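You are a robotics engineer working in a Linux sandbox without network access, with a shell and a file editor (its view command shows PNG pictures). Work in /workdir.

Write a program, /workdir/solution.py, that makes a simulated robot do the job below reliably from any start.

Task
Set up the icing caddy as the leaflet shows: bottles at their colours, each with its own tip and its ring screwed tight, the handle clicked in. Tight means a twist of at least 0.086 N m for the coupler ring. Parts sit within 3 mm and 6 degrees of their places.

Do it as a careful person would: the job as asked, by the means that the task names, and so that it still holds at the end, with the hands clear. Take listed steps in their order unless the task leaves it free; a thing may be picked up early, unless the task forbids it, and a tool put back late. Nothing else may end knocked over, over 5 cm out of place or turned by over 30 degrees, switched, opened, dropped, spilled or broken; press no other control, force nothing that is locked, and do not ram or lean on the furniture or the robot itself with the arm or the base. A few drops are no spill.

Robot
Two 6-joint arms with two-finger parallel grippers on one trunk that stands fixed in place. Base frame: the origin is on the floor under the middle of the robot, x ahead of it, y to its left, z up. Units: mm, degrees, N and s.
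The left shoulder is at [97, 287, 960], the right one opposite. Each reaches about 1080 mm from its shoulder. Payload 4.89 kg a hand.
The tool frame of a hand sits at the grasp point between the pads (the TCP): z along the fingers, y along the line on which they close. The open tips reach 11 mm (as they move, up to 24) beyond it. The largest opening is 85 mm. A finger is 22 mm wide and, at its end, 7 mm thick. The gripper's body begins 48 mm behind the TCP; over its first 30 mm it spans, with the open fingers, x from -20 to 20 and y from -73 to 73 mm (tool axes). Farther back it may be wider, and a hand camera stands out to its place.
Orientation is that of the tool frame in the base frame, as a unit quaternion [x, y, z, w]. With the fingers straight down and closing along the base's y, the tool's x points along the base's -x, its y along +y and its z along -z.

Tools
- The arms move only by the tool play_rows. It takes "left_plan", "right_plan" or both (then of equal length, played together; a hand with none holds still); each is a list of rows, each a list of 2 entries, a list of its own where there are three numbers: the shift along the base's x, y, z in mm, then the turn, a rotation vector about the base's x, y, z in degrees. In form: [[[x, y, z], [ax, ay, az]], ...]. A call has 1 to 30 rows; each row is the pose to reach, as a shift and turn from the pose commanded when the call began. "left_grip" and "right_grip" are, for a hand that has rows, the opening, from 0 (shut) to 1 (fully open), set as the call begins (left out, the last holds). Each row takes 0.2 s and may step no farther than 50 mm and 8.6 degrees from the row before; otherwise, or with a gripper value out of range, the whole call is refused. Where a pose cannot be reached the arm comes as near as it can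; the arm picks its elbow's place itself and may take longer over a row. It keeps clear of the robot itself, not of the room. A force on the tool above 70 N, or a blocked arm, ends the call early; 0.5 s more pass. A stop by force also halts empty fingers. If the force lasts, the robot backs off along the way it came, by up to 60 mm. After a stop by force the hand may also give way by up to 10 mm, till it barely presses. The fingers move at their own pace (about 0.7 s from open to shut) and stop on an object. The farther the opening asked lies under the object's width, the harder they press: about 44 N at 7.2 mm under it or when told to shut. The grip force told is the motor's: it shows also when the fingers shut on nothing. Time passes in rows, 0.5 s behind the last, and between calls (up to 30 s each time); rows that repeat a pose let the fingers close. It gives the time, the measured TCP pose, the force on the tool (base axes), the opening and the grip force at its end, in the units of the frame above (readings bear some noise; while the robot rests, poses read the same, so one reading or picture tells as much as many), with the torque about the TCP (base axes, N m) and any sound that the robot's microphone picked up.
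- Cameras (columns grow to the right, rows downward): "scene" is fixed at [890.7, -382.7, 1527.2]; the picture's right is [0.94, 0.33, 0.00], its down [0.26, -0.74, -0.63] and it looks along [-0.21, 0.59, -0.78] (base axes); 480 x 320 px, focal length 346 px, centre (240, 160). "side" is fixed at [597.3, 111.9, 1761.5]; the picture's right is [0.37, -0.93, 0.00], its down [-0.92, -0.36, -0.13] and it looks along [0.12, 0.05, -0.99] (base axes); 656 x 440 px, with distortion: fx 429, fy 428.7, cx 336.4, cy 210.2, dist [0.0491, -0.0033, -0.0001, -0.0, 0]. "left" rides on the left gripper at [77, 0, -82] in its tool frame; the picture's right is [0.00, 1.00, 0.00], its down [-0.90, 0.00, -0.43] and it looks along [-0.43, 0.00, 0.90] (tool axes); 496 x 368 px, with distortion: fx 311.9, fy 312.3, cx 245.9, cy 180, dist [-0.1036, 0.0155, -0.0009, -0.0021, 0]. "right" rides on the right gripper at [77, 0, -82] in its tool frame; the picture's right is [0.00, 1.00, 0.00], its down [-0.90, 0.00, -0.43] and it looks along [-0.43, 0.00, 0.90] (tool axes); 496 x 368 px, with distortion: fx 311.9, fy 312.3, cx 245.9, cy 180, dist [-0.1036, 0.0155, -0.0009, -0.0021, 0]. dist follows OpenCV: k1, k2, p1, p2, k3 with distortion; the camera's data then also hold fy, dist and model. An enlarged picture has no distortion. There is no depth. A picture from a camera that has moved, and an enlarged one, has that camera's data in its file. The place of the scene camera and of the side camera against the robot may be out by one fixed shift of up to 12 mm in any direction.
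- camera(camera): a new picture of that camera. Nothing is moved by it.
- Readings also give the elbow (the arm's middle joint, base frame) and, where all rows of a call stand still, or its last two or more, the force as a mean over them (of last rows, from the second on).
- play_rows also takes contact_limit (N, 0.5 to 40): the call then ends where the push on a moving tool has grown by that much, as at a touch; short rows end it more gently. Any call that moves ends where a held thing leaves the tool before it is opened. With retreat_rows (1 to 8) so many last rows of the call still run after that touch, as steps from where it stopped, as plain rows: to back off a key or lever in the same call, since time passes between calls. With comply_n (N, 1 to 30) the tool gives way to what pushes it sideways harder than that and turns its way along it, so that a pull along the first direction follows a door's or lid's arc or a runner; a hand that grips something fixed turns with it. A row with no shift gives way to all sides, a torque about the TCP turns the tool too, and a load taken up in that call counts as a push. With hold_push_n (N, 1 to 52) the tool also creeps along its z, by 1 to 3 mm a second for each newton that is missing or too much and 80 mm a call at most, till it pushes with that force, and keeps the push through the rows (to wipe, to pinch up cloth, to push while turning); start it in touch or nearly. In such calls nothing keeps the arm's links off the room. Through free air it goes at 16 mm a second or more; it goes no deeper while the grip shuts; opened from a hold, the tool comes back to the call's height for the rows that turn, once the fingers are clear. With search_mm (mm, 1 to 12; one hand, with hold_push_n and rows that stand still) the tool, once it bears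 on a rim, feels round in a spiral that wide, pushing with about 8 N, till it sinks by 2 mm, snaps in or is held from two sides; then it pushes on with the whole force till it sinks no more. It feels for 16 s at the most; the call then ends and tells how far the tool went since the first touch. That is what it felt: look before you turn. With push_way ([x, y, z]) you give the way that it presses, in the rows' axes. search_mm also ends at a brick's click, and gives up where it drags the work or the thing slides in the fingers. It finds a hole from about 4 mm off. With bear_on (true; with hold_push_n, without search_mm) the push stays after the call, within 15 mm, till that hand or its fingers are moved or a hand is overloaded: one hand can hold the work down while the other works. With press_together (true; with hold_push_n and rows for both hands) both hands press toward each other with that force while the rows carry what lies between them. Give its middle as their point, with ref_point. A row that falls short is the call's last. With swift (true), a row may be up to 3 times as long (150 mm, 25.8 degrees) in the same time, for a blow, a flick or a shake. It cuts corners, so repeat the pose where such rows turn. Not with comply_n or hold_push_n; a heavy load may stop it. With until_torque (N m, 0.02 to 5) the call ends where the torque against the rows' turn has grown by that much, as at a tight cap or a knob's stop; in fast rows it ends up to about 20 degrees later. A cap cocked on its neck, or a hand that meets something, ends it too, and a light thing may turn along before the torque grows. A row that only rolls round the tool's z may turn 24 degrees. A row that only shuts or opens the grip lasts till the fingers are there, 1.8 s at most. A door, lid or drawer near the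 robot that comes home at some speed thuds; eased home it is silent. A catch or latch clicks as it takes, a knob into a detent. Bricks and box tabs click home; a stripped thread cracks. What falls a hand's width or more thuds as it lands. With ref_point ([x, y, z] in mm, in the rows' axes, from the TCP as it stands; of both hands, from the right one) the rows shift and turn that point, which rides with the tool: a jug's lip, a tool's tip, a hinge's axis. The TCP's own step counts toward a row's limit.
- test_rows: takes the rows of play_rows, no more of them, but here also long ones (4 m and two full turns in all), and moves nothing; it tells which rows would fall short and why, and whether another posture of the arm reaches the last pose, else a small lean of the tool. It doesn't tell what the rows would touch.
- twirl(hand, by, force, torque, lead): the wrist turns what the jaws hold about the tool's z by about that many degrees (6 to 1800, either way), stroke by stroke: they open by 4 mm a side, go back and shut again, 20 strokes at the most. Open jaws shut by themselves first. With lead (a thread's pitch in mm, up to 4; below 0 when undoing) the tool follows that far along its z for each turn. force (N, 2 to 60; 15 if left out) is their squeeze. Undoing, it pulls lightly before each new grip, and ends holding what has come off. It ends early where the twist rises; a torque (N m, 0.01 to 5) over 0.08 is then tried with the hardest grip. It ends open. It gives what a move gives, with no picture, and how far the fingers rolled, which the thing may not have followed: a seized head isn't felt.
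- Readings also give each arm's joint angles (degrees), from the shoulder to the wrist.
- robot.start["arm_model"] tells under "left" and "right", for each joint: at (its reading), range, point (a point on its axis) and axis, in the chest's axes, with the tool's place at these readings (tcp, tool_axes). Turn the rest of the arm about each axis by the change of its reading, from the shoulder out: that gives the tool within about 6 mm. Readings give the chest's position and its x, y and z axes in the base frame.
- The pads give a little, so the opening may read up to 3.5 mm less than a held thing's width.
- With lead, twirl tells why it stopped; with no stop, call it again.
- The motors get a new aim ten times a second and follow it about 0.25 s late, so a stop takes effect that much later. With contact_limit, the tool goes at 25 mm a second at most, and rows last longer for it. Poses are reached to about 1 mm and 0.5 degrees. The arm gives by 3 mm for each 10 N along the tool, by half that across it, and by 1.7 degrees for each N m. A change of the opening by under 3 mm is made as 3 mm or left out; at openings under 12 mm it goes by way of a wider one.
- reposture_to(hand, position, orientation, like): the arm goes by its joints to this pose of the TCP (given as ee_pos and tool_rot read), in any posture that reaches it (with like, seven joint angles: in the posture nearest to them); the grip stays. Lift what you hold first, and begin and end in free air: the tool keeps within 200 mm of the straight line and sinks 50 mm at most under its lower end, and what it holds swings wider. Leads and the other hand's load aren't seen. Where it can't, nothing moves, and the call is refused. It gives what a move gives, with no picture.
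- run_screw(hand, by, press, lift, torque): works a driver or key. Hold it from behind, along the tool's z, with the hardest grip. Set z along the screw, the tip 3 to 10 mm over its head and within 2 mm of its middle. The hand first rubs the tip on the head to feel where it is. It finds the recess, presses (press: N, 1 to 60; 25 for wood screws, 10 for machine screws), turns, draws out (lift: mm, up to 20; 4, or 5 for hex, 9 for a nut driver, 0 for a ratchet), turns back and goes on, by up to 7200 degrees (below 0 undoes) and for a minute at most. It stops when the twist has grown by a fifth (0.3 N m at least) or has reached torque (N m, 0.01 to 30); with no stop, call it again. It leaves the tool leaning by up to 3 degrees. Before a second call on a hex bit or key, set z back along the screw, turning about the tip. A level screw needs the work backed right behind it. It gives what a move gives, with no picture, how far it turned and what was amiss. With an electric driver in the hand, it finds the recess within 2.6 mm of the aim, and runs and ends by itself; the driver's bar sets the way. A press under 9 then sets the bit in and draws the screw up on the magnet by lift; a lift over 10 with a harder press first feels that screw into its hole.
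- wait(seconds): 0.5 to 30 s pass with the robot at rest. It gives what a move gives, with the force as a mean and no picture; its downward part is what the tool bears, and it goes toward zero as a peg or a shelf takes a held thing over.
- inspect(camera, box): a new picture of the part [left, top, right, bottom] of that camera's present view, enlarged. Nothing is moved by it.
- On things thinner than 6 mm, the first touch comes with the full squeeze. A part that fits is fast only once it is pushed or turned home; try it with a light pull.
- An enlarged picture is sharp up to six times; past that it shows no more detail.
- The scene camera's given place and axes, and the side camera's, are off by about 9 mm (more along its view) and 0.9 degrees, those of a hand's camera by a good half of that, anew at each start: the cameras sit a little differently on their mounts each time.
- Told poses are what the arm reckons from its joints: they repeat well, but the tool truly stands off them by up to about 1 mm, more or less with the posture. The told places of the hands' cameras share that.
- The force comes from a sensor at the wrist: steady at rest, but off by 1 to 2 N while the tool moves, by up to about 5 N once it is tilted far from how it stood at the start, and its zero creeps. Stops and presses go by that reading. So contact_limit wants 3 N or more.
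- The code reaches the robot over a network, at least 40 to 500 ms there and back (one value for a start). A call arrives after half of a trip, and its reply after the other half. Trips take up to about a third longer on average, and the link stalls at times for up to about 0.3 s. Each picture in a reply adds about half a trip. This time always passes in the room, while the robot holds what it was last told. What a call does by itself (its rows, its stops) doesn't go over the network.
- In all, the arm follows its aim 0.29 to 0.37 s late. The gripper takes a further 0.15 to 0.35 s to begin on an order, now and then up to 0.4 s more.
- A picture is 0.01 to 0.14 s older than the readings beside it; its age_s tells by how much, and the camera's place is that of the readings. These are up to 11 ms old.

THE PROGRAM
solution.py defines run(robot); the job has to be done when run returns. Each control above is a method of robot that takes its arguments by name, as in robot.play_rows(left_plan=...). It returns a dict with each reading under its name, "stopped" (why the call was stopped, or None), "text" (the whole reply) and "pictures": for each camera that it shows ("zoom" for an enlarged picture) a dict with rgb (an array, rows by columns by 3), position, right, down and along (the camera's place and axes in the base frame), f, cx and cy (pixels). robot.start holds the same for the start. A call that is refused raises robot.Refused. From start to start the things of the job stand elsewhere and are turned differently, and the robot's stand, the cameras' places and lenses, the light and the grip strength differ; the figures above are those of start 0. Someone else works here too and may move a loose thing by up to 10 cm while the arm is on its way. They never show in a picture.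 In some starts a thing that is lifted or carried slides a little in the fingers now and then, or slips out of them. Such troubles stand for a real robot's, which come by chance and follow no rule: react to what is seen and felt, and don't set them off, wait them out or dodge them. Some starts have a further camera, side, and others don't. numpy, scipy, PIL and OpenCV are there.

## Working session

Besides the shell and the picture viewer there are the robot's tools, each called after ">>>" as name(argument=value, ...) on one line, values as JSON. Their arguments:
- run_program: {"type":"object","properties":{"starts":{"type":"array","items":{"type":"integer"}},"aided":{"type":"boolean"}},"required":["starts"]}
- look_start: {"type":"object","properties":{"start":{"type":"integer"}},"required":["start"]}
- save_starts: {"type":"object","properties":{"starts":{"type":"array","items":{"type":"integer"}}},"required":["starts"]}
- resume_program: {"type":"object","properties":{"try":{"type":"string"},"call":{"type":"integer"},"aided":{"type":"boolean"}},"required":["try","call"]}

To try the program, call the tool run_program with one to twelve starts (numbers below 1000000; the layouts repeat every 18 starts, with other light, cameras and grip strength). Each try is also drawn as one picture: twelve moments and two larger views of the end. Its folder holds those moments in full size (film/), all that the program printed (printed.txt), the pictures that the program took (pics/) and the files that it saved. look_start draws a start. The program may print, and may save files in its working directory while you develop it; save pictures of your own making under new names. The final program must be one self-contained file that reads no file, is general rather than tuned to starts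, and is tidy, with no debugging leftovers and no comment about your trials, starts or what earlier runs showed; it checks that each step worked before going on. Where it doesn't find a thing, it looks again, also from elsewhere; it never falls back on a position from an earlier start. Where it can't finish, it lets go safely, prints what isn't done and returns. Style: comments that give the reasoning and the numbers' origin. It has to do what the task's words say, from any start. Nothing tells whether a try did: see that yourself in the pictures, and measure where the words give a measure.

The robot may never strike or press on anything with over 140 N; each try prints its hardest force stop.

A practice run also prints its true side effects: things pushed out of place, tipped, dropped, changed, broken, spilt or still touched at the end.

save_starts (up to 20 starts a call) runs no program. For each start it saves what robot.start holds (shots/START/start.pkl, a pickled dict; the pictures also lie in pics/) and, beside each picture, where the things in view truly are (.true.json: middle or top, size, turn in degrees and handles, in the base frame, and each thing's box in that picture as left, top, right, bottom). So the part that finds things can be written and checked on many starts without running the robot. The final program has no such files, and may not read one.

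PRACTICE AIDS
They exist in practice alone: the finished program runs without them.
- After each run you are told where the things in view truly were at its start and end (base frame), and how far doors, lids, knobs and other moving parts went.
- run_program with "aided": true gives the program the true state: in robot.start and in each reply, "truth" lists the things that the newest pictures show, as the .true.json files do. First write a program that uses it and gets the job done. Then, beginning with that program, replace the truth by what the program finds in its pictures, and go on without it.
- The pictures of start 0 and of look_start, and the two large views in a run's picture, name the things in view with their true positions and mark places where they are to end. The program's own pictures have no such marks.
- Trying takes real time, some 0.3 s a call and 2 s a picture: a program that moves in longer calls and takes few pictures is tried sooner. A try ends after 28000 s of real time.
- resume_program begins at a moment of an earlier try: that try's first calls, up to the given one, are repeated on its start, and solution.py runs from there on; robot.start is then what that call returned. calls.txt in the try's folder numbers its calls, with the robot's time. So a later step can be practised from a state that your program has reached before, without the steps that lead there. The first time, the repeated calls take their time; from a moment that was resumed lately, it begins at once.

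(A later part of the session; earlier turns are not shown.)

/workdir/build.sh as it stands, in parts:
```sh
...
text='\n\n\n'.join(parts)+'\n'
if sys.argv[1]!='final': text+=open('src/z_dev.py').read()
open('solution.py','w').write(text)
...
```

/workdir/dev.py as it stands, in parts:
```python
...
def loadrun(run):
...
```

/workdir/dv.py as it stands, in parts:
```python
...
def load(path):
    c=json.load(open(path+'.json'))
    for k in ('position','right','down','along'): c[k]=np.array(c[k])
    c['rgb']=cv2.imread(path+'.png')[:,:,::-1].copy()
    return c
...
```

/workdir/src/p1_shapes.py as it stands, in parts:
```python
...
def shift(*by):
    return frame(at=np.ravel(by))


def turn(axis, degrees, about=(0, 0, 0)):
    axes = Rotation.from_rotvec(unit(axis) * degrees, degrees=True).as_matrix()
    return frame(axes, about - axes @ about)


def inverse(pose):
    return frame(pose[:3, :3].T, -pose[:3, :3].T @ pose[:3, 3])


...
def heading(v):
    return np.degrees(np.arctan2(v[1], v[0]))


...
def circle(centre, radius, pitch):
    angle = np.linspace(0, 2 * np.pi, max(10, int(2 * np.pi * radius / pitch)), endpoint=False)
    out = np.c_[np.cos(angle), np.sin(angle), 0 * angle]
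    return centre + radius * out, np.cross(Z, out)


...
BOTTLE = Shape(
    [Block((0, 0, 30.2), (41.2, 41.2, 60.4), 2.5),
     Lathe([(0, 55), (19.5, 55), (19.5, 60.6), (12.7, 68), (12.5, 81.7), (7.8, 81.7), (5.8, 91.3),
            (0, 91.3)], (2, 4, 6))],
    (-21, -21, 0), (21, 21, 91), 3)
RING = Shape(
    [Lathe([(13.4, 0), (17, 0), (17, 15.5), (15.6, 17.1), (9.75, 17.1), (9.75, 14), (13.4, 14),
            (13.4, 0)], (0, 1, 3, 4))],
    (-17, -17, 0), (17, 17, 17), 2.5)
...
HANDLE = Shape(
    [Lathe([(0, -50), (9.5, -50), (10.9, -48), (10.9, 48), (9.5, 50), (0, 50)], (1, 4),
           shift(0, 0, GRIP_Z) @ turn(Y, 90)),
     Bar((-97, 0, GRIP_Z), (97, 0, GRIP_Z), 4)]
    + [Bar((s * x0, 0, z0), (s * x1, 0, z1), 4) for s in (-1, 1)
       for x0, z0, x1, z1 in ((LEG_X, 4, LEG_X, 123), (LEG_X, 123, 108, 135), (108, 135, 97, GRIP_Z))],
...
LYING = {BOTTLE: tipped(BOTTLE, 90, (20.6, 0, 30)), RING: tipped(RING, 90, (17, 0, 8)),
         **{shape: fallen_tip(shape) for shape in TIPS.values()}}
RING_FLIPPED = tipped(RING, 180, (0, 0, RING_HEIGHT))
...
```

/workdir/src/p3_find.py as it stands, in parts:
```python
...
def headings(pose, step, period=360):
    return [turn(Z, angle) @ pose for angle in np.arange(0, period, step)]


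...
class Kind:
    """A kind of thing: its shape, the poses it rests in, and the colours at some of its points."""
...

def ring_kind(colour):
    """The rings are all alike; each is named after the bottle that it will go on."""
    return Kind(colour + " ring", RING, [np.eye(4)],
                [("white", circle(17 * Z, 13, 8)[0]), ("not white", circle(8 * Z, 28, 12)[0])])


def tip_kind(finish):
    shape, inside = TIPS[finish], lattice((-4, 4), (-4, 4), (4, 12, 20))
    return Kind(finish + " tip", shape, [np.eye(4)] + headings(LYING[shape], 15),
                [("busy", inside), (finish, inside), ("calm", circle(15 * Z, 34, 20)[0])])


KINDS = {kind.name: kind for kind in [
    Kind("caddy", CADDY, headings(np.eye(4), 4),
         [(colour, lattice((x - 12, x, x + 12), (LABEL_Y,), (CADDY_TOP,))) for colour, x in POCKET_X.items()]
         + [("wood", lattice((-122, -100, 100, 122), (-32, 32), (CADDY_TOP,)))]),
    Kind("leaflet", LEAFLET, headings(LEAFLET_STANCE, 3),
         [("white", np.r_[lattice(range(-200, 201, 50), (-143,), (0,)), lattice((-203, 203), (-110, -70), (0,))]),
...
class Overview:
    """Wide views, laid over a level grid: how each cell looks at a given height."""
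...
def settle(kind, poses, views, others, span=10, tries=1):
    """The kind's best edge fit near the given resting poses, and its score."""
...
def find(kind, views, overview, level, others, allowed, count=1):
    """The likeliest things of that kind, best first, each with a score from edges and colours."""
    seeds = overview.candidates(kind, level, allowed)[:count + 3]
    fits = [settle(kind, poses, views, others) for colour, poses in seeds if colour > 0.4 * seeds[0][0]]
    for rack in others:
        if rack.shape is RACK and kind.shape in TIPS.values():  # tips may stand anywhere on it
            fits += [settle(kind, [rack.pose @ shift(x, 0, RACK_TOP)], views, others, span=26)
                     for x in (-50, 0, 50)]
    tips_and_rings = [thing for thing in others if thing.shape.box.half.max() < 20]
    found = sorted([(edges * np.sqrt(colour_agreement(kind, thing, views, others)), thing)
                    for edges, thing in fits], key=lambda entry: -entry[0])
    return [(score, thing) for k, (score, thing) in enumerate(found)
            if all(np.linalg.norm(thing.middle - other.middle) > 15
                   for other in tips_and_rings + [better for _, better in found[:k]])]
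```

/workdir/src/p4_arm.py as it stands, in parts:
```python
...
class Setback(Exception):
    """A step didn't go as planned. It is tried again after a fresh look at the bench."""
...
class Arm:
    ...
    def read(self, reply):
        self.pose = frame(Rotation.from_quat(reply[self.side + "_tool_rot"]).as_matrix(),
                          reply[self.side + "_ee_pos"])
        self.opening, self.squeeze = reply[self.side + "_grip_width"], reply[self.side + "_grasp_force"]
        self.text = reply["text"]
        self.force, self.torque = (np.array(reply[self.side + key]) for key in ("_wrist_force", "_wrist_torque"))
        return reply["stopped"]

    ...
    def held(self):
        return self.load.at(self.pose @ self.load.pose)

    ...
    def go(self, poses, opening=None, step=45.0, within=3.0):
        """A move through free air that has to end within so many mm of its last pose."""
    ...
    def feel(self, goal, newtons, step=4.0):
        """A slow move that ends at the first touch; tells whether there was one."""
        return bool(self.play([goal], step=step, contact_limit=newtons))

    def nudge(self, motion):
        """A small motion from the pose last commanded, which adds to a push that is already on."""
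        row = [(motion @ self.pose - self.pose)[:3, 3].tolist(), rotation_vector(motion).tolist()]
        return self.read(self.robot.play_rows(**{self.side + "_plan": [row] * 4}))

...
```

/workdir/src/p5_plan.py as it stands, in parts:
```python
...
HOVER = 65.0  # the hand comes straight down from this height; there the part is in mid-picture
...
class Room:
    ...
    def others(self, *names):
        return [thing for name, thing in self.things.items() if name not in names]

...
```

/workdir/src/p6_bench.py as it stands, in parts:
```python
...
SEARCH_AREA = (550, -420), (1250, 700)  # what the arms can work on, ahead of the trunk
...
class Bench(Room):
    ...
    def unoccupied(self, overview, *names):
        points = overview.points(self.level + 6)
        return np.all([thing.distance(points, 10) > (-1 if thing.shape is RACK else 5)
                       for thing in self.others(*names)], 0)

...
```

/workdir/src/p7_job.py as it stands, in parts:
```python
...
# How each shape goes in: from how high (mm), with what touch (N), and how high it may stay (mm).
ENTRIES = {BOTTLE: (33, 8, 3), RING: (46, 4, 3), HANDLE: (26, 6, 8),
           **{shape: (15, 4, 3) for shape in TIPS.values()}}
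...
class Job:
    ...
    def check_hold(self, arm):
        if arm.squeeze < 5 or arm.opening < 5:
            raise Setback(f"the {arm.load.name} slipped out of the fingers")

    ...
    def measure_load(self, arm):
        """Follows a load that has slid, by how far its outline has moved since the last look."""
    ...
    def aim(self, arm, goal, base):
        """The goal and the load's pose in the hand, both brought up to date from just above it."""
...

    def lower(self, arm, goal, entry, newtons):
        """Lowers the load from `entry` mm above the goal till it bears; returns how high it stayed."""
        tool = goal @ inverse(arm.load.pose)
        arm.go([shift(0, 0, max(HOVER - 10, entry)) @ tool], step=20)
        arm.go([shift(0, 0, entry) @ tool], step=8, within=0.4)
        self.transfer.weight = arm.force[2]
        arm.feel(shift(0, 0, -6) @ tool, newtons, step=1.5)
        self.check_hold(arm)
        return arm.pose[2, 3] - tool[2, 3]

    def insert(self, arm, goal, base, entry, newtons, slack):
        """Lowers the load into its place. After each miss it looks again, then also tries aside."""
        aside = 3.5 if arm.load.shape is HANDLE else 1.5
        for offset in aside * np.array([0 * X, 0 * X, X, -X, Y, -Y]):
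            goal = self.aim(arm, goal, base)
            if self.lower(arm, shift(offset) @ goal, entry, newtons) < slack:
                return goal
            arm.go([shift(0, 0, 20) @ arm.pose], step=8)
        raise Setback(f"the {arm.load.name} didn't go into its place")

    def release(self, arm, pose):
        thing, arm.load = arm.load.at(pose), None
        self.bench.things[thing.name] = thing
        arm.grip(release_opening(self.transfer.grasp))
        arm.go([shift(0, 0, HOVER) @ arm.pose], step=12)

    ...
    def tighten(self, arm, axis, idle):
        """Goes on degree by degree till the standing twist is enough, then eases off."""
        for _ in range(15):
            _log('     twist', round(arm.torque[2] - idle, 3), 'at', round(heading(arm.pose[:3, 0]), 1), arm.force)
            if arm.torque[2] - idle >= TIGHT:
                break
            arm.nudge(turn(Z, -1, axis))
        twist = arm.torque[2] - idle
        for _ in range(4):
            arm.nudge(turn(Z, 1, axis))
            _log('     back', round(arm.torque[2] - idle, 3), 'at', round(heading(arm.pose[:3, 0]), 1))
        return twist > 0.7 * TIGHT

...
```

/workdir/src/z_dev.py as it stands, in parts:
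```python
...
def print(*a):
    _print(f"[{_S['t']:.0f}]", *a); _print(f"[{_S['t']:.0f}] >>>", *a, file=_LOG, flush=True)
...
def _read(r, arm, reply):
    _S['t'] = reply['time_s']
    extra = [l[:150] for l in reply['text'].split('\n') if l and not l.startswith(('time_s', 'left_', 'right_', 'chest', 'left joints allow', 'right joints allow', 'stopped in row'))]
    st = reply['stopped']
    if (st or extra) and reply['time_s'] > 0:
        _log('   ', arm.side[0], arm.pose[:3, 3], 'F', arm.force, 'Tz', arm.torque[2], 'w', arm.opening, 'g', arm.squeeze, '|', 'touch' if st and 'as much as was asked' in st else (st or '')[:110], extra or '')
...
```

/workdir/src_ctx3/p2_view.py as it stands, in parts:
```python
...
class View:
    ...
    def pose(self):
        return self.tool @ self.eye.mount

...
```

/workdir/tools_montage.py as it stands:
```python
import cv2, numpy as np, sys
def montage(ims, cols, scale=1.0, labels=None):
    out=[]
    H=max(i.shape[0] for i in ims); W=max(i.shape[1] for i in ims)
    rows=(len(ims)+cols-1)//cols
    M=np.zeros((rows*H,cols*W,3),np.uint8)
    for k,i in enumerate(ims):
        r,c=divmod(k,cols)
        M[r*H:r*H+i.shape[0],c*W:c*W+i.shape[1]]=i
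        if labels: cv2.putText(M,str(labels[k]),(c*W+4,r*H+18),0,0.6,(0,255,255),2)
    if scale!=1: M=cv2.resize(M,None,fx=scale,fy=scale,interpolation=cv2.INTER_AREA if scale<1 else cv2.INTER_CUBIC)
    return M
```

>>> run_program(starts=[0,1,2,3,4,6], aided=true)

```text
start 0: the program ran to its end; ended at 1068 s after 507 calls; force stops 0; side effects: none; picture: runs/018_start0/film.png
truly, at the start (base frame, mm): pink icing bottle middle [739.0, 322.0, 785.0], turned -54.0 degrees; silver icing tip middle [941.0, -16.0, 767.0], turned -35.0 degrees; green icing bottle middle [731.0, 402.0, 785.0], turned -45.0 degrees; gold icing tip middle [884.0, -117.0, 757.0], turned 41.0 degrees; blue icing bottle middle [954.0, 318.0, 785.0], turned -95.0 degrees; black icing tip middle [971.0, 83.0, 747.0], turned -106.0 degrees; coupler ring middle [672.0, -6.0, 748.0], turned -88.0 degrees; coupler ring middle [707.0, 48.0, 748.0], turned -90.0 degrees; coupler ring middle [704.0, -101.0, 748.0], turned 177.0 degrees; caddy handle middle [863.0, 487.0, 819.0], turned 1.0 degrees; glass storage jar middle [419.0, 661.0, 1030.0], turned 9.0 degrees; golden syrup bottle middle [278.0, 633.0, 1031.0], turned -1.0 degrees; tape spool middle [808.0, -372.0, 825.0], turned 155.0 degrees; empty core middle [808.0, -372.0, 824.0], turned 108.0 degrees
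truly, at the end (base frame, mm): pink icing bottle middle [836.0, 267.0, 797.0], turned -89.0 degrees; silver icing tip middle [835.0, 267.0, 851.0], turned -65.0 degrees; green icing bottle middle [836.0, 200.0, 797.0], turned -180.0 degrees; gold icing tip middle [836.0, 200.0, 851.0], turned 88.0 degrees; blue icing bottle middle [836.0, 135.0, 797.0], turned -89.0 degrees; black icing tip middle [836.0, 135.0, 851.0], turned -76.0 degrees; coupler ring middle [836.0, 267.0, 830.0], turned -140.0 degrees; coupler ring middle [836.0, 200.0, 830.0], turned -21.0 degrees; coupler ring middle [836.0, 135.0, 830.0], turned -173.0 degrees; caddy handle middle [836.0, 200.0, 836.0], turned -90.0 degrees; glass storage jar middle [419.0, 661.0, 1030.0], turned 9.0 degrees
[1068] The caddy is set up.

start 1: the program ran to its end; ended at 1208 s after 559 calls; force stops 0; side effects: none; picture: runs/018_start1/film.png
truly, at the start (base frame, mm): pink icing bottle middle [846.0, 372.0, 785.0], turned 104.0 degrees; silver icing tip middle [973.0, 75.0, 757.0], turned 96.0 degrees; green icing bottle middle [747.0, 357.0, 785.0], turned -132.0 degrees; gold icing tip middle [1017.0, -40.0, 757.0], turned -146.0 degrees; blue icing bottle middle [946.0, 310.0, 785.0], turned 79.0 degrees; black icing tip middle [925.0, 161.0, 757.0], turned -38.0 degrees; coupler ring middle [785.0, 7.0, 748.0], turned -118.0 degrees; coupler ring middle [704.0, 29.0, 748.0], turned -10.0 degrees; coupler ring middle [667.0, -81.0, 748.0], turned -114.0 degrees; caddy handle middle [824.0, 447.0, 819.0], turned 2.0 degrees; glass storage jar middle [419.0, 661.0, 1030.0], turned 9.0 degrees; golden syrup bottle middle [278.0, 633.0, 1031.0], turned -1.0 degrees; nozzle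 stand middle [856.0, -25.0, 751.0], turned -90.0 degrees; tape spool middle [808.0, -372.0, 825.0], turned 155.0 degrees; empty core middle [808.0, -372.0, 824.0], turned 108.0 degrees; wide tape dispenser middle [776.0, -389.0, 797.0], turned -90.0 degrees
truly, at the end (base frame, mm): pink icing bottle middle [836.0, 266.0, 797.0], turned 0.0 degrees; silver icing tip middle [835.0, 266.0, 851.0], turned 95.0 degrees; green icing bottle middle [835.0, 200.0, 797.0], turned -180.0 degrees; gold icing tip middle [835.0, 200.0, 851.0], turned -28.0 degrees; blue icing bottle middle [835.0, 135.0, 797.0], turned 90.0 degrees; black icing tip middle [835.0, 134.0, 851.0], turned 94.0 degrees; coupler ring middle [835.0, 135.0, 830.0], turned -170.0 degrees; coupler ring middle [836.0, 266.0, 830.0], turned 43.0 degrees; coupler ring middle [835.0, 200.0, 830.0], turned -152.0 degrees; caddy handle middle [835.0, 200.0, 836.0], turned -90.0 degrees; glass storage jar middle [419.0, 661.0, 1030.0], turned 9.0 degrees; golden syrup bottle middle [278.0, 633.0, 1031.0], turned -1.0 degrees
[1208] The caddy is set up.

start 2: the program ran to its end; ended at 1538 s after 663 calls; force stops 0; side effects: none; picture: runs/018_start2/film.png
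truly, at the start (base frame, mm): pink icing bottle middle [766.0, 373.0, 785.0], turned -60.0 degrees; silver icing tip middle [728.0, 66.0, 757.0], turned -107.0 degrees; green icing bottle middle [788.0, 476.0, 785.0], turned -70.0 degrees; gold icing tip middle [982.0, -26.0, 748.0], turned 51.0 degrees; blue icing bottle middle [982.0, 451.0, 785.0], turned -63.0 degrees; black icing tip middle [945.0, 100.0, 767.0], turned 155.0 degrees; coupler ring middle [758.0, 248.0, 748.0], turned 155.0 degrees; coupler ring middle [754.0, 170.0, 748.0], turned 175.0 degrees; coupler ring middle [793.0, 3.0, 748.0], turned -142.0 degrees; caddy handle middle [867.0, 579.0, 819.0], turned -5.0 degrees; glass storage jar middle [469.0, 761.0, 1030.0], turned 9.0 degrees; golden syrup bottle middle [328.0, 733.0, 1031.0], turned -1.0 degrees
truly, at the end (base frame, mm): pink icing bottle middle [886.0, 366.0, 797.0], turned -90.0 degrees; silver icing tip middle [886.0, 366.0, 851.0], turned -92.0 degrees; green icing bottle middle [886.0, 300.0, 797.0], turned 0.0 degrees; gold icing tip middle [887.0, 300.0, 851.0], turned 60.0 degrees; blue icing bottle middle [886.0, 234.0, 797.0], turned -90.0 degrees; black icing tip middle [886.0, 234.0, 851.0], turned -173.0 degrees; coupler ring middle [760.0, 290.0, 757.0], turned -115.0 degrees; coupler ring middle [886.0, 366.0, 830.0], turned -161.0 degrees; coupler ring middle [886.0, 234.0, 830.0], turned -103.0 degrees; caddy handle middle [867.0, 579.0, 819.0], turned -5.0 degrees; golden syrup bottle middle [328.0, 733.0, 1031.0], turned -1.0 degrees; glass storage jar middle [469.0, 761.0, 1030.0], turned 9.0 degrees
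[942] Setback: the left arm was stopped: stopped in row 10 (left hand): the held thing left the tool; the commanded pose is now the measured one.
[982] Setback: the green ring isn't in sight.
[1028] Setback: the green ring isn't in sight.
[1075] Setback: the green ring isn't in sight.
[1119] Setback: the green ring isn't in sight.
[1165] Setback: the green ring isn't in sight.
[1211] Setback: the green ring isn't in sight.
[1256] Setback: the green ring isn't in sight.
[1302] Setback: the green ring isn't in sight.
[1348] Setback: the green ring isn't in sight.
[1392] Setback: the green ring isn't in sight.
[1437] Setback: the green ring isn't in sight.
[1480] Setback: the green ring isn't in sight.
[1526] Setback: the green ring isn't in sight.
[1538] Not done: green ring, handle.

start 3: the program ran to its end; ended at 1426 s after 644 calls; force stops 1, the hardest at 80 N; side effects: none; picture: runs/018_start3/film.png
truly, at the start (base frame, mm): pink icing bottle middle [825.0, 374.0, 785.0], turned -2.0 degrees; silver icing tip middle [987.0, -42.0, 767.0], turned -86.0 degrees; green icing bottle middle [823.0, 201.0, 785.0], turned -173.0 degrees; gold icing tip middle [921.0, -132.0, 757.0], turned -44.0 degrees; blue icing bottle middle [965.0, 385.0, 785.0], turned -48.0 degrees; black icing tip middle [983.0, 8.0, 767.0], turned -86.0 degrees; coupler ring middle [846.0, 73.0, 748.0], turned -100.0 degrees; coupler ring middle [882.0, -21.0, 748.0], turned -72.0 degrees; coupler ring middle [781.0, -80.0, 748.0], turned -165.0 degrees; caddy handle middle [966.0, 473.0, 819.0], turned 2.0 degrees; golden syrup bottle middle [378.0, 633.0, 1031.0], turned -1.0 degrees; glass storage jar middle [519.0, 661.0, 1030.0], turned 9.0 degrees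; lid middle [519.0, 661.0, 1115.0], turned 9.0 degrees
truly, at the end (base frame, mm): pink icing bottle middle [936.0, 265.0, 797.0], turned -90.0 degrees; silver icing tip middle [936.0, 266.0, 851.0], turned -51.0 degrees; green icing bottle middle [936.0, 200.0, 797.0], turned 90.0 degrees; gold icing tip middle [936.0, 200.0, 851.0], turned -4.0 degrees; blue icing bottle middle [783.0, -82.0, 785.0], turned -137.0 degrees; black icing tip middle [783.0, -82.0, 839.0], turned -107.0 degrees; coupler ring middle [936.0, 265.0, 830.0], turned -62.0 degrees; coupler ring middle [936.0, 200.0, 830.0], turned -33.0 degrees; coupler ring middle [783.0, -82.0, 824.0], turned -164.0 degrees; caddy handle middle [966.0, 473.0, 819.0], turned 2.0 degrees; golden syrup bottle middle [378.0, 633.0, 1031.0], turned -1.0 degrees; lid middle [519.0, 661.0, 1115.0], turned 9.0 degrees; glass storage jar middle [519.0, 661.0, 1030.0], turned 9.0 degrees
[376] Setback: the blue bottle isn't where it was.
[441] Setback: the pink ring isn't where it was.
[912] Setback: the blue ring isn't in sight.
[952] Setback: the blue ring isn't in sight.
[999] Setback: the blue ring isn't in sight.
[1044] Setback: the blue ring isn't in sight.
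[1089] Setback: the blue ring isn't in sight.
[1135] Setback: the blue ring isn't in sight.
[1181] Setback: the blue ring isn't in sight.
[1228] Setback: the blue ring isn't in sight.
[1272] Setback: the blue ring isn't in sight.
[1320] Setback: the blue ring isn't in sight.
[1366] Setback: the blue ring isn't in sight.
[1411] Setback: the blue ring isn't in sight.
[1426] Not done: blue ring, handle.

start 4: the program ran to its end; ended at 1124 s after 479 calls; force stops 0; side effects: none; picture: runs/018_start4/film.png
truly, at the start (base frame, mm): pink icing bottle middle [859.0, 442.0, 785.0], turned -115.0 degrees; silver icing tip middle [844.0, 25.0, 767.0], turned -93.0 degrees; green icing bottle middle [678.0, 342.0, 785.0], turned 125.0 degrees; gold icing tip middle [928.0, 12.0, 757.0], turned 25.0 degrees; blue icing bottle middle [1030.0, 441.0, 785.0], turned 154.0 degrees; black icing tip middle [908.0, 180.0, 757.0], turned 11.0 degrees; coupler ring middle [686.0, 122.0, 748.0], turned -82.0 degrees; coupler ring middle [742.0, 33.0, 748.0], turned 21.0 degrees; coupler ring middle [666.0, -23.0, 748.0], turned 56.0 degrees; caddy handle middle [809.0, 531.0, 819.0], turned 5.0 degrees; glass storage jar middle [419.0, 711.0, 1030.0], turned 9.0 degrees; lid middle [419.0, 711.0, 1115.0], turned 9.0 degrees; golden syrup bottle middle [278.0, 683.0, 1031.0], turned -1.0 degrees; second golden syrup bottle flip lid middle [278.0, 682.0, 1119.0], turned to -0.0 degrees (shut 0.0, open 150.0); handle rest middle [809.0, 531.0, 757.0], turned -85.0 degrees; nozzle stand middle [844.0, 25.0, 751.0], turned -93.0 degrees
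truly, at the end (base frame, mm): pink icing bottle middle [836.0, 316.0, 797.0], turned -179.0 degrees; silver icing tip middle [837.0, 316.0, 851.0], turned -62.0 degrees; green icing bottle middle [836.0, 250.0, 797.0], turned 0.0 degrees; gold icing tip middle [836.0, 250.0, 851.0], turned 24.0 degrees; blue icing bottle middle [836.0, 184.0, 797.0], turned 91.0 degrees; black icing tip middle [835.0, 183.0, 851.0], turned -20.0 degrees; coupler ring middle [836.0, 184.0, 830.0], turned -134.0 degrees; coupler ring middle [836.0, 316.0, 830.0], turned 13.0 degrees; coupler ring middle [836.0, 250.0, 830.0], turned 19.0 degrees; caddy handle middle [836.0, 250.0, 836.0], turned -90.0 degrees; lid middle [419.0, 711.0, 1115.0], turned 9.0 degrees; glass storage jar middle [419.0, 711.0, 1030.0], turned 9.0 degrees; second golden syrup bottle flip lid middle [278.0, 682.0, 1119.0], turned to -0.0 degrees (shut 0.0, open 150.0); golden syrup bottle middle [278.0, 683.0, 1031.0], turned -1.0 degrees
truly, parts that move: second golden syrup bottle flip lid turns from 0 (shut) to 150 (open) degrees: -0 at the start, -0 to -0 on the way, -0 at the end
[1124] The caddy is set up.

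start 6: the program ran to its end; ended at 961 s after 477 calls; force stops 0; side effects: none; picture: runs/018_start6/film.png
truly, at the start (base frame, mm): pink icing bottle middle [708.0, 430.0, 785.0], turned 87.0 degrees; silver icing tip middle [856.0, 25.0, 767.0], turned -90.0 degrees; green icing bottle middle [743.0, 333.0, 785.0], turned -173.0 degrees; gold icing tip middle [800.0, -60.0, 757.0], turned 78.0 degrees; blue icing bottle middle [785.0, 439.0, 785.0], turned -25.0 degrees; black icing tip middle [759.0, 173.0, 757.0], turned 85.0 degrees; coupler ring middle [701.0, 177.0, 748.0], turned -42.0 degrees; coupler ring middle [712.0, 41.0, 748.0], turned -125.0 degrees; coupler ring middle [742.0, -55.0, 748.0], turned 136.0 degrees; caddy handle middle [799.0, 532.0, 819.0], turned -2.0 degrees; golden syrup bottle middle [278.0, 683.0, 1031.0], turned -1.0 degrees; glass storage jar middle [419.0, 711.0, 1030.0], turned 9.0 degrees
truly, at the end (base frame, mm): pink icing bottle middle [836.0, 316.0, 797.0], turned 90.0 degrees; silver icing tip middle [836.0, 316.0, 851.0], turned -76.0 degrees; green icing bottle middle [836.0, 250.0, 797.0], turned 90.0 degrees; gold icing tip middle [836.0, 250.0, 851.0], turned 31.0 degrees; blue icing bottle middle [836.0, 185.0, 797.0], turned 1.0 degrees; black icing tip middle [836.0, 185.0, 851.0], turned 87.0 degrees; coupler ring middle [836.0, 250.0, 830.0], turned -72.0 degrees; coupler ring middle [836.0, 316.0, 830.0], turned -161.0 degrees; coupler ring middle [836.0, 185.0, 830.0], turned 146.0 degrees; caddy handle middle [836.0, 250.0, 836.0], turned -90.0 degrees; glass storage jar middle [419.0, 711.0, 1030.0], turned 9.0 degrees; golden syrup bottle middle [278.0, 683.0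, 1031.0], turned -1.0 degrees
[961] The caddy is set up.
```

```bash
cd /workdir && awk -F'[][]' '$2>=330 && $2<=600' runs/018_start3/log.txt | grep -v "twist\|back\|stroke" | cut -c1-240 | head -50
```

```text
[337]   in hand blue ring d [ 0.3 -0.  -0.9] turn [0.  0.2 0. ] m 0.38->0.43 w 32.8 g 19.7 #41 TRUE d [ 0.4 -0.8 -1.5] tilt 0 (believed 0)
[343]   in hand blue ring d [0. 0. 0.] turn [-0.  0. -0.] m 0.44->0.44 w 32.8 g 19.9 #42 TRUE d [ 0.6 -0.7 -1.5] tilt 0 (believed 0)
[343]   refit caddy d [ 0.   0.2 -0.1] turn [0. 0. 0.] m 0.60 #43
[343]   refit blue bottle d [-0.5 -0.6  0. ] turn [-0.  -0.   0.3] m 0.61 #44
[358]     l [930.  133.  857.6] F [ 0.1  0.1 -0.6] Tz 0.01 w 32.8 g 20.1 | touch 
[358]   lowered 3.1
[361]   in hand blue ring d [ 0.  -0.   0.1] turn [-0.  0. -0.] m 0.24->0.25 w 32.8 g 20.6 #45 TRUE d [ 0.6 -0.7 -1.3] tilt 1 (believed 0)
[361]   refit caddy d [-0.  -0.1  0.2] turn [ 0.   0.  -0.1] m 0.60 #46
[361]   refit blue bottle d [ 3.  -0.2  0. ] turn [-0.  -0.   1.5] m 0.28 #47
[372]     l [932.  132.  879.1] F [-0.4  0.2 -0.8] Tz 0.03 w 32.8 g 20.6 | touch 
[372]   lowered 24.4
[376]   in hand blue ring d [0.  0.  0.1] turn [ 0. -0. -0.] m 0.23->0.23 w 32.8 g 20.3 #48 TRUE d [ 0.8 -0.  -1. ] tilt 1 (believed 0)
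[376]   refit caddy d [-0.1 -0.1 -0.1] turn [0. 0. 0.] m 0.60 #49
[376]   refit blue bottle d [0. 0. 0.] turn [0. 0. 0.] m 0.24 #50
[382]   in hand blue ring d [1.9 0.  9. ] turn [-0. -0.  0.] m -0.06->0.17 w 32.8 g 19.4 #51 TRUE d [-2.1 -0.2 -9.9] tilt 0 (believed 0)
[387]     l [777.3 -78.6 824.5] F [-0.7  1.2  4.7] Tz 0.01 w 32.8 g 19.7 | stopped in row 2 (left hand): the force on the tool passed its limit at 80 N (the readings are from after the  ['stops so far: 1, the hardest at 80 N']
[388]     l [778.4 -79.  823.5] F [ 0.1 -0.3  3.8] Tz 0.03 w 43.2 g 0.3 |  ['stops so far: 1, the hardest at 80 N']
[391]     l [ 778.2  -78.7 1029.4] F [-0.3  0.4  0.6] Tz 0.02 w 42.8 g 0.1 |  ['stops so far: 1, the hardest at 80 N']
[392]     l [ 778.3  -78.8 1029.2] F [0.3 0.3 0.6] Tz 0.01 w 42.8 g 0.0 |  ['stops so far: 1, the hardest at 80 N']
[397]     l [ 666.6  336.8 1080.4] F [ 0.1  0.2 -0.1] Tz 0.0 w 85.1 g 0.0 |  ['stops so far: 1, the hardest at 80 N']
[400]     l [ 816.9  347.2 1050.1] F [0.1 0.4 0.2] Tz 0.0 w 85.1 g 0.1 |  ['stops so far: 1, the hardest at 80 N']
[404]     l [ 786.9  307.2 1040.2] F [0.2 0.3 0.4] Tz 0.0 w 85.1 g 0.1 |  ['stops so far: 1, the hardest at 80 N']
[407]     l [ 765.9  136.4 1039.3] F [0.2 0.8 0.6] Tz 0.01 w 85.1 g 0.0 |  ['stops so far: 1, the hardest at 80 N']
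[409]     l [ 726.6  -22.2 1030.4] F [0.2 0.4 1. ] Tz 0.01 w 85.1 g 0.1 |  ['stops so far: 1, the hardest at 80 N']
[412]     l [ 626.6  -23.3 1070.2] F [0.2 0.5 0.2] Tz 0.0 w 85.1 g 0.0 |  ['stops so far: 1, the hardest at 80 N']
[415]     l [ 646.7  166.8 1080.2] F [0.3 0.1 0.3] Tz 0.01 w 85.1 g 0.0 |  ['stops so far: 1, the hardest at 80 N']
[422]     l [ 903.4  235.3 1030.2] F [-0.2  0.1  0.2] Tz 0.01 w 85.1 g 0.0 |  ['stops so far: 1, the hardest at 80 N']
[429]     l [ 886.4  171.8 1029.6] F [0.  0.6 0.3] Tz 0.02 w 85.1 g 0.0 |  ['stops so far: 1, the hardest at 80 N']
[429]       caddy:0.55 leaflet:0.80/0.36/0.33 rest:0.67/0.42/0.27 rack:0.57/0.29/0.08 pink ring:0.55/0.50/0.12 green ring:0.50/0.12/0.10 blue ring:0.12/0.10
[429] survey 2 level 739.1 wall 570 mount [-9.2  0.9  8.7] cpu 43
[429]       caddy [936. 200. 759.]; leaflet [1201.  215.  863.]; rest [966. 474. 756.]; rack [988. -42. 750.]; pink ring [846.  73. 748.]; green ring [881. -21. 748.]; handle [966. 474. 819.]
[429] TAKE pink ring left cost 5.6 open 52 lean 6 yaw -15 -> lean 6 yaw 30 [935.3 266.2 826.3]
[441]     l [843.4  73.2 831.4] F [0.4 0.1 0.3] Tz 0.02 w 52.4 g 0.0 |  ['stops so far: 1, the hardest at 80 N']
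[441]   refit pink ring d [0. 0. 0.] turn [0. 0. 0.] m 0.00 #52
[444]     l [ 843.6   73.5 1029.3] F [0.1 0.1 0.7] Tz 0.01 w 52.4 g 0.0 |  ['stops so far: 1, the hardest at 80 N']
[446]     l [ 843.6   73.3 1030.3] F [-0.1  0.4  0.2] Tz 0.01 w 52.4 g 0.1 |  ['stops so far: 1, the hardest at 80 N']
[449]     l [ 687.2  271.  1079.8] F [0.2 0.  0.2] Tz 0.01 w 85.1 g 0.0 |  ['stops so far: 1, the hardest at 80 N']
[452]     l [ 837.7  279.6 1050. ] F [-0.1  0.2  0.3] Tz 0.02 w 85.1 g 0.1 |  ['stops so far: 1, the hardest at 80 N']
[456]     l [ 806.8  240.5 1040.4] F [0.  0.2 0.5] Tz 0.02 w 85.1 g 0.0 |  ['stops so far: 1, the hardest at 80 N']
[459]     l [ 787.    69.9 1039.9] F [0.5 0.6 1. ] Tz 0.0 w 85.1 g 0.1 |  ['stops so far: 1, the hardest at 80 N']
[462]     l [ 747.7  -89.9 1030.4] F [0.2 0.4 0.6] Tz 0.02 w 85.1 g 0.1 |  ['stops so far: 1, the hardest at 80 N']
[464]     l [ 646.8  -89.5 1069.6] F [ 0.6 -0.1  0.3] Tz 0.01 w 85.1 g 0.0 |  ['stops so far: 1, the hardest at 80 N']
[467]     l [ 667.3   99.9 1079.9] F [-0.1  0.   0.2] Tz -0.01 w 85.1 g 0.0 |  ['stops so far: 1, the hardest at 80 N']
[474]     l [ 903.4  235.  1029.9] F [0.  0.  0.4] Tz 0.0 w 85.1 g 0.1 |  ['stops so far: 1, the hardest at 80 N']
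[476]     l [ 903.4  234.9 1029.8] F [0.  0.  0.7] Tz 0.01 w 85.1 g 0.1 |  ['stops so far: 1, the hardest at 80 N']
[483]     l [ 886.4  173.3 1030.3] F [0.4 0.1 0.2] Tz -0.01 w 85.1 g 0.2 |  ['stops so far: 1, the hardest at 80 N']
[483]       caddy:0.56 leaflet:0.78/0.37/0.33 rest:0.66/0.41/0.24 rack:0.61/0.39/0.34 pink ring:0.58/0.53/0.13 green ring:0.53/0.13/0.10 blue ring:0.13/0.10
[483] survey 3 level 739.1 wall 570 mount [-9.2  0.9  8.7] cpu 53
[483]       caddy [936. 200. 759.]; leaflet [1201.  215.  863.]; rest [966. 475. 756.]; rack [987. -42. 750.]; pink ring [827. 161. 748.]; green ring [881. -21. 748.]; handle [966. 475. 819.]
[483] TAKE pink ring left cost 5.6 open 52 lean 6 yaw -15 -> lean 6 yaw 30 [935.4 266.3 826.1]
```

```bash
cd /workdir && grep -A32 -m1 SCREW runs/018_start4/log.txt | cut -c1-150; grep -A40 "TAKE handle" runs/018_start1/log.txt | cut -c1-220
```

```text
[398] SCREW blue ring
[401]   refit caddy d [ 0.2 -0.2 -0.3] turn [ 0.  0. -0.] m 0.59 #46
[401]   refit blue ring d [-0.2 -0.   0. ] turn [-0.  0. -0.] m 0.40 #47
[420]   stroke 0 -90.2 F [0.9 0.1 3. ] T 0.02 0.02 g 25.1
[438]   stroke 1 -89.4 F [-0.5 -0.1  0.6] T -0.02 0.0 g 24.9
[454]   stroke 2 -89.5 F [0.6 0.9 0. ] T -0.01 0.02 g 24.5
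[470]   stroke 3 -90.4 F [0.5 0.1 3.2] T 0.0 0.01 g 25.0
[484]   stroke 4 -90.0 F [0.3 0.3 0.2] T 0.0 0.01 g 24.5
[501]   stroke 5 -90.0 F [0.8 0.3 3.1] T -0.01 0.01 g 24.3
[514]   stroke 6 -90.1 F [0.6 0.6 2.8] T 0.01 0.03 g 24.6
[538]   stroke 7 -89.6 F [-0.7 -0.4  0. ] T -0.01 -0.03 g 24.5
[550]     l [836.4 183.4 846.4] F [0.3 0.4 0.3] Tz 0.0 w 33.7 g 24.7 | stopped in row 5 (left hand): the torque grew by the amount asked; the commande
[550]      twist 0.0 at 157.4 [0.3 0.4 0.3]
[552]      twist 0.0 at 156.5 [0.9 0.5 0.4]
[554]      twist 0.03 at 155.5 [0.4 0.2 0.2]
[556]      twist 0.05 at 154.5 [ 0.9 -0.2  0.1]
[557]      twist 0.05 at 153.5 [0.8 0.  0.5]
[559]      twist 0.08 at 152.6 [1. 0. 0.]
[561]      twist 0.12 at 151.5 [ 0.7 -0.2 -0.2]
[563]      twist 0.14 at 150.7 [0.1 0.1 0.1]
[564]      twist 0.18 at 149.5 [0.5 0.3 0.4]
[566]      back -0.01 at 150.5
[568]      back 0.0 at 151.5
[570]      back 0.0 at 152.3
[572]      back 0.01 at 153.4
[572]   stroke 8 -11.7 F [ 0.6  0.1 -0.1] T 0.0 0.01 g 23.2
[579]   refit blue bottle d [-0.6  0.5 -0. ] turn [-0.   0.  -0.7] m 0.49 #48
[579]   refit blue ring d [0.  0.  0.1] turn [0. 0. 0.] m 0.37 #49
[579]   ring high 0.0
[579] TAKE pink ring left cost 5.5 open 52 lean 6 yaw -15 -> lean 6 yaw -15 [836.6 316.3 826.7]
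[585]   refit pink ring d [-0.4 -0.3  0. ] turn [ 0.  0. -0.] m 0.48 #50
[596]   in hand pink ring d [-0.4 -0.   0.4] turn [-0.  0. -0.] m 0.41->0.42 w 33.7 g 25.5 #51 TRUE d [-0.  -0.  -0.3] tilt 0 (believed 0)
[604]   in hand pink ring d [-0.  0. -0.] turn [ 0. -0.  0.] m 0.36->0.36 w 33.7 g 25.2 #52 TRUE d [-0.8  0.1  0.3] tilt 1 (believed 1)
[1142] TAKE handle left cost 6.5 open 50 lean 35 yaw 10 -> lean 35 yaw -82 [836.7 201.  761.1]
[1148]   refit handle d [-0.1  0.3  0. ] turn [0.  0.  0.1] m 0.47 #75
[1158]   in hand handle d [ 0.3 -0.  -0.8] turn [-0.  -0.3  0. ] m 0.37->0.38 w 21.1 g 37.5 #76 TRUE d [ 0.5 -1.7  0.1] tilt 0 (believed 0)
[1158]      roll scores [25 24 25 27 29 29 31 36 38 36 31 27 26 25 27 28 28]
[1167]   in hand handle d [-0.3 -0.   0.7] turn [-0. -0. -0.] m 0.37->0.38 w 21.1 g 37.6 #77 TRUE d [-0.9 -0.8  0.8] tilt 0 (believed 0)
[1167]      roll scores [31 29 29 30 32 33 35 37 38 37 33 30 30 30 30 29 31]
[1167]   refit caddy d [ 0.4 -0.  -0.2] turn [0.  0.  0.1] m 0.56 #78
[1179]     l [834.3 199.1 907.1] F [-0.3 -0.8  1. ] Tz 0.01 w 21.1 g 37.6 | touch 
[1179]   lowered 1.8
[1187]     l [833.9 199.4 905.8] F [-2.3  2.2 19.6] Tz 0.02 w 21.1 g 37.9 |  ['heard: snap']
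[1199]   refit handle d [-1.3  0.1 -0. ] turn [ 0.  -0.  -0.1] m 0.35 #79
[1208] >>> The caddy is set up.
[1208] end cpu 56
```

```bash
cd /workdir && cat > st.py <<'E'
import sys,glob,re,collections
import numpy as np
L=collections.defaultdict(list); tw=[]; tot=[]; hi=[]
for pat in sys.argv[1:]:
  for f in sorted(glob.glob(f'runs/{pat}*/log.txt')):
    cur=None; seq=[]; turned=0
    for l in open(f):
        m=re.search(r'TAKE (\w+)( \w+)? (left|right)',l)
        if m: cur=(m.group(2) or m.group(1)).strip()
        m=re.search(r'lowered (\S+)',l)
        if m: L[cur].append(float(m.group(1)))
        m=re.search(r'twist (\S+)',l)
        if m: seq.append(float(m.group(1)))
        m=re.search(r'stroke \d+ (\S+)',l)
        if m: turned+=float(m.group(1))
        m=re.search(r'ring high (\S+)',l)
        if m: tw.append((len(seq),seq[0] if seq else None,seq[-1] if seq else None)); tot.append(round(-turned)); hi.append(float(m.group(1))); seq=[]; turned=0
for k,v in L.items(): print(k,sorted(v))
print('twists',tw); print('turned',sorted(tot)); print('high',sorted(hi))
E
python st.py 018; grep -h "Setback\|thud" runs/018_start2/log.txt | head -3 | cut -c1-250; grep -B6 -m1 "held thing" runs/018_start2/log.txt | cut -c1-200;  grep -h "roll scores" -B1 runs/018_start[046]/log.txt | cut -c1-170
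```

```text
bottle [-0.8, -0.6, -0.3, -0.3, -0.1, -0.1, -0.1, -0.0, 0.1, 0.2, 0.3, 0.5, 0.5, 0.5, 0.5, 0.6, 0.8, 2.7]
tip [-1.6, -1.0, -0.9, -0.9, -0.7, -0.7, -0.4, -0.3, -0.2, -0.2, -0.1, -0.1, 0.0, 0.2, 0.2, 0.2, 0.4, 0.7, 1.2, 1.4, 4.1]
ring [-0.5, -0.2, -0.1, 0.0, -0.0, -0.0, 0.1, 0.4, 0.4, 0.5, 0.5, 0.5, 0.6, 0.7, 0.7, 1.0, 3.1, 24.4]
handle [1.8, 2.4, 2.8, 4.1]
twists [(8, -0.01, 0.17), (12, -0.01, 0.19), (7, -0.01, 0.19), (21, -0.03, 0.16), (9, -0.01, 0.19), (13, -0.01, 0.19), (20, 0.02, 0.18), (6, 0.0, 0.16), (7, 0.0, 0.21), (6, 0.0, 0.16), (9, 0.0, 0.18), (6, -0.03, 0.2), (21, 0.0, 0.17), (7, 0.02, 0.16), (8, 0.0, 0.16), (9, 0.01, 0.16)]
turned [725, 725, 726, 726, 727, 727, 728, 728, 729, 730, 731, 731, 731, 731, 735, 736]
high [0.0, 0.1, 0.1, 0.3, 0.3, 0.3, 0.4, 0.4, 0.4, 0.5, 0.6, 0.7, 0.8, 0.8, 1.0, 1.1]
[942]     l [833.9 279.6 927.6] F [-0.3  1.3  1.9] Tz 0.01 w 27.9 g 0.0 | stopped in row 10 (left hand): the held thing left the tool; the commanded pose is now the measured one ['heard: thud']
[942] >>> Setback: the left arm was stopped: stopped in row 10 (left hand): the held thing left the tool; the commanded pose is now the measured one.
[982] >>> Setback: the green ring isn't in sight.
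[921]   refit pink bottle d [-0.8  0.4  0. ] turn [0.  0.  0.4] m 0.59 #63
[921]   refit pink ring d [0. 0. 1.] turn [0. 0. 0.] m 0.32 #64
[921]   ring high 1.0
[921] TAKE green ring left cost 5.6 open 52 lean 6 yaw -0 -> lean 6 yaw 59 [885.6 300.6 826.5]
[927]   refit green ring d [0.2 0.2 0. ] turn [ 0.  0. -0.] m 0.45 #65
[937]   in hand green ring d [ 0.2 -0.   0.3] turn [ 0.   0.4 -0. ] m 0.36->0.40 w 33.6 g 19.0 #66 TRUE d [ 0.6  0.5 -0.3] tilt 0 (believed 0)
[942]     l [833.9 279.6 927.6] F [-0.3  1.3  1.9] Tz 0.01 w 27.9 g 0.0 | stopped in row 10 (left hand): the held thing left the tool; the commanded pose is now the measured one ['heard: thud']
[1020]   in hand handle d [ 0.8 -0.  -0.5] turn [0.  0.6 0. ] m 0.29->0.37 w 21.2 g 43.7 #76 TRUE d [ 0.2 -0.4 -0.7] tilt 1 (believed 0)
[1020]      roll scores [27 26 27 29 31 35 35 36 37 34 30 26 26 27 28 29 30]
[1029]   in hand handle d [-0.2  0.   1.2] turn [-0.   0.1  0. ] m 0.42->0.43 w 21.2 g 43.8 #77 TRUE d [ 0.8 -0.3 -0.1] tilt 1 (believed 0)
[1029]      roll scores [39 37 37 38 39 38 38 41 43 40 37 36 34 32 32 33 34]
--
[1075]   in hand handle d [-0.1 -0.5  1.5] turn [0.5 0.2 0.1] m 0.36->0.38 w 21.4 g 42.7 #71 TRUE d [-0.   0.3 -0.3] tilt 0 (believed 0)
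[1075]      roll scores [25 25 25 26 28 32 35 38 37 36 34 29 25 23 25 27 28]
[1085]   in hand handle d [-0.2  0.3 -1.7] turn [-0.2 -0.7 -0.1] m 0.37->0.38 w 21.4 g 42.7 #72 TRUE d [ 0.2 -0.8 -0.1] tilt 0 (believed 0)
[1085]      roll scores [27 27 28 29 30 30 32 36 38 37 35 31 30 28 26 25 26]
--
[916]   in hand handle d [-0.3  0.   0.6] turn [ 0.  -0.2 -0. ] m 0.39->0.40 w 21.5 g 41.0 #71 TRUE d [ 0.5  0.3 -0.7] tilt 0 (believed 0)
[916]      roll scores [29 28 29 30 31 31 35 39 40 37 32 28 26 26 27 27 28]
[924]   in hand handle d [ 0.4 -3.3 -2. ] turn [3.1 0.  0.9] m 0.28->0.39 w 21.5 g 41.1 #72 TRUE d [ 0.1 -3.2 -1.3] tilt 3 (believed 0)
[924]      roll scores [32 38 39 34 30 28 29 29 28 28 29 29 28 27 25 25 24]
```

```bash
cd /workdir && cat > ed.py <<'E'
def sub(path, old, new, count=1):
    path='/workdir/src/'+path; s=open(path).read()
    assert old in s, (path, old[:60])
    open(path,'w').write(s.replace(old,new,count))
def between(path, start, end, new):
    path='/workdir/src/'+path; s=open(path).read()
    i=s.index(start); j=s.index(end,i) if end else len(s)
    open(path,'w').write(s[:i]+new+s[j:])
E
python - <<'E'
from ed import *
between('p3_find.py','def ring_kind(','def tip_kind','''def ring_kind(colour):
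    """The rings are all alike; each is named after the bottle that it will go on."""
    return Kind(colour + " ring", RING, [np.eye(4), RING_FLIPPED] + headings(LYING[RING], 15),
                [("white", circle(8.5 * Z, 15, 8)[0]), ("not white", circle(8.5 * Z, 30, 12)[0])])


''')
sub('p3_find.py','''    fits = [settle(kind, poses, views, others) for colour''','''    fits = [settle(kind, poses, views, others, tries=3) for colour''')
between('p7_job.py','    def lower(','    def release(','''    def lower(self, arm, goal, entry, newtons):
        """Lowers the load, finely aimed from `entry` mm up, till it bears; returns how high it stayed."""
        tool = goal @ inverse(arm.load.pose)
        arm.go([shift(0, 0, HOVER - 10) @ tool], step=20)
        self.transfer.weight = arm.force[2]
        if not arm.feel(shift(0, 0, entry) @ tool, 8):
            arm.go([shift(0, 0, entry) @ tool], within=0.4)
            arm.feel(shift(0, 0, -6) @ tool, newtons, step=1.5)
        self.check_hold(arm)
        return arm.pose[2, 3] - tool[2, 3]

    def insert(self, arm, goal, base, entry, newtons, slack):
        """Lowers the load into its place. After each miss it looks again, then also tries aside."""
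        aside = 3.5 if arm.load.shape is HANDLE else 1.5
        for offset in aside * np.array([0 * X, 0 * X, X, -X, Y, -Y]):
            goal = self.aim(arm, goal, base)
            if self.lower(arm, shift(offset) @ goal, entry, newtons) < slack:
                return goal
            self.measure_load(arm)  # a load that has sagged on the way down bears early, too
            if arm.held.pose[2, 3] - goal[2, 3] < slack:
                return goal
            arm.go([shift(0, 0, 20) @ arm.pose], step=8)
        raise Setback(f"the {arm.load.name} didn't go into its place")

''')
sub('p7_job.py','''ENTRIES = {BOTTLE: (33, 8, 3), RING: (46, 4, 3), HANDLE: (26, 6, 8),''','''# A ring near its thread may have caught it, and would take the bottle along if it were lifted again.
ENTRIES = {BOTTLE: (33, 8, 6), RING: (46, 4, 10), HANDLE: (26, 6, 8),''')
sub('p7_job.py','''            arm.nudge(turn(Z, -1, axis))
''','''            arm.nudge(turn(Z, -1.5, axis))
''')
sub('z_dev.py',"'right joints allow', 'stopped in row'))]","'right joints allow', 'stopped in row', 'stops so far'))]")
E
./build.sh
cat > t_sv.py <<'E'
# t_sv.py RUN k kind : re-run find for a kind on the k-th survey's views
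from dev import *
V,job=loadrun(sys.argv[1]); b=job.bench
W=[v for v in V if v.dist is not None and v.load is None and v.opening>80]
t=float(sys.argv[2]); W=[v for v in W if v.t<=t][-9:]
b.things=dict([v for v in V if v.t>t][0].things) if any(v.t>t for v in V) else b.things
ov=Overview(W,*SEARCH_AREA); name=sys.argv[3]; b.things.pop(name,None)
t0=time.time()
for s,th in find(KINDS[name],W,ov,b.level,b.others(),b.unoccupied(ov)): print(round(s,2),th.middle,round(th.tilt),round(heading(th.pose[:3,2])))
print(time.time()-t0)
E
python t_sv.py 018_start2 983 "green ring"; python t_sv.py 018_start2 1030 "green ring"; python t_sv.py 018_start4 45 "green ring"
```

```text
1794 solution.py
0.37 [759.57 290.1  757.19] 90 -24
0.19 [ 740.03 -126.66  757.19] 90 174
0.18 [ 741.05 -180.7   757.19] 90 -10
2.8725345134735107
0.39 [759.37 290.14 757.19] 90 -24
0.2 [ 740.77 -128.18  757.19] 90 -8
0.15 [ 748.41 -174.01  757.19] 90 -9
0.09 [ 730.28 -166.74  757.19] 90 -22
2.435009479522705
0.15 [ 695.25 -235.5   757.21] 90 -27
0.12 [ 694.42 -183.45  757.21] 90 -30
2.179157018661499
```

```bash
cd /workdir && head -5 runs/018_start4/log.txt | cut -c1-200; python - <<'E'
from dev import *
V,job=loadrun('018_start4'); print([(round(v.t),v.dist is not None,len(v.things)) for v in V[:12]])
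E
python t_sv.py 018_start4 38 "green ring"
```

```text
[67]   close black tip [908.2 179.8 757.2] tilt 0 edges 0.53 colour 1.00
[79]   close gold tip [928.1  12.2 757.2] tilt 0 edges 0.48 colour 0.96
[92]   close silver tip [843.9  24.9 767.2] tilt 0 edges 0.48 colour 1.00
[92]       caddy:0.57 leaflet:0.80/0.33/0.27 rest:0.64/0.48/0.38 rack:0.60/0.40/0.36 pink bottle:0.41 green bottle:0.39 blue bottle:0.46/0.03/0.00 pink ring:0.61/0.58/0.51 green ring:0.58/0.51/0.11 bl
[92] survey 1 level 740.2 wall 626 mount [ 7.6 -5.5 -9.4] cpu 24
[(8, True, 0), (12, True, 0), (16, True, 0), (19, True, 0), (22, True, 0), (26, True, 0), (30, True, 0), (38, True, 0), (45, True, 0), (62, False, 12), (67, False, 12), (75, False, 13)]
0.55 [742.39  33.28 748.71] 0 0
0.15 [837.22  90.2  757.21] 90 89
0.12 [846.55 -25.5  757.21] 90 131
0.08 [997.01 167.7  757.21] 90 1
2.260356903076172
```

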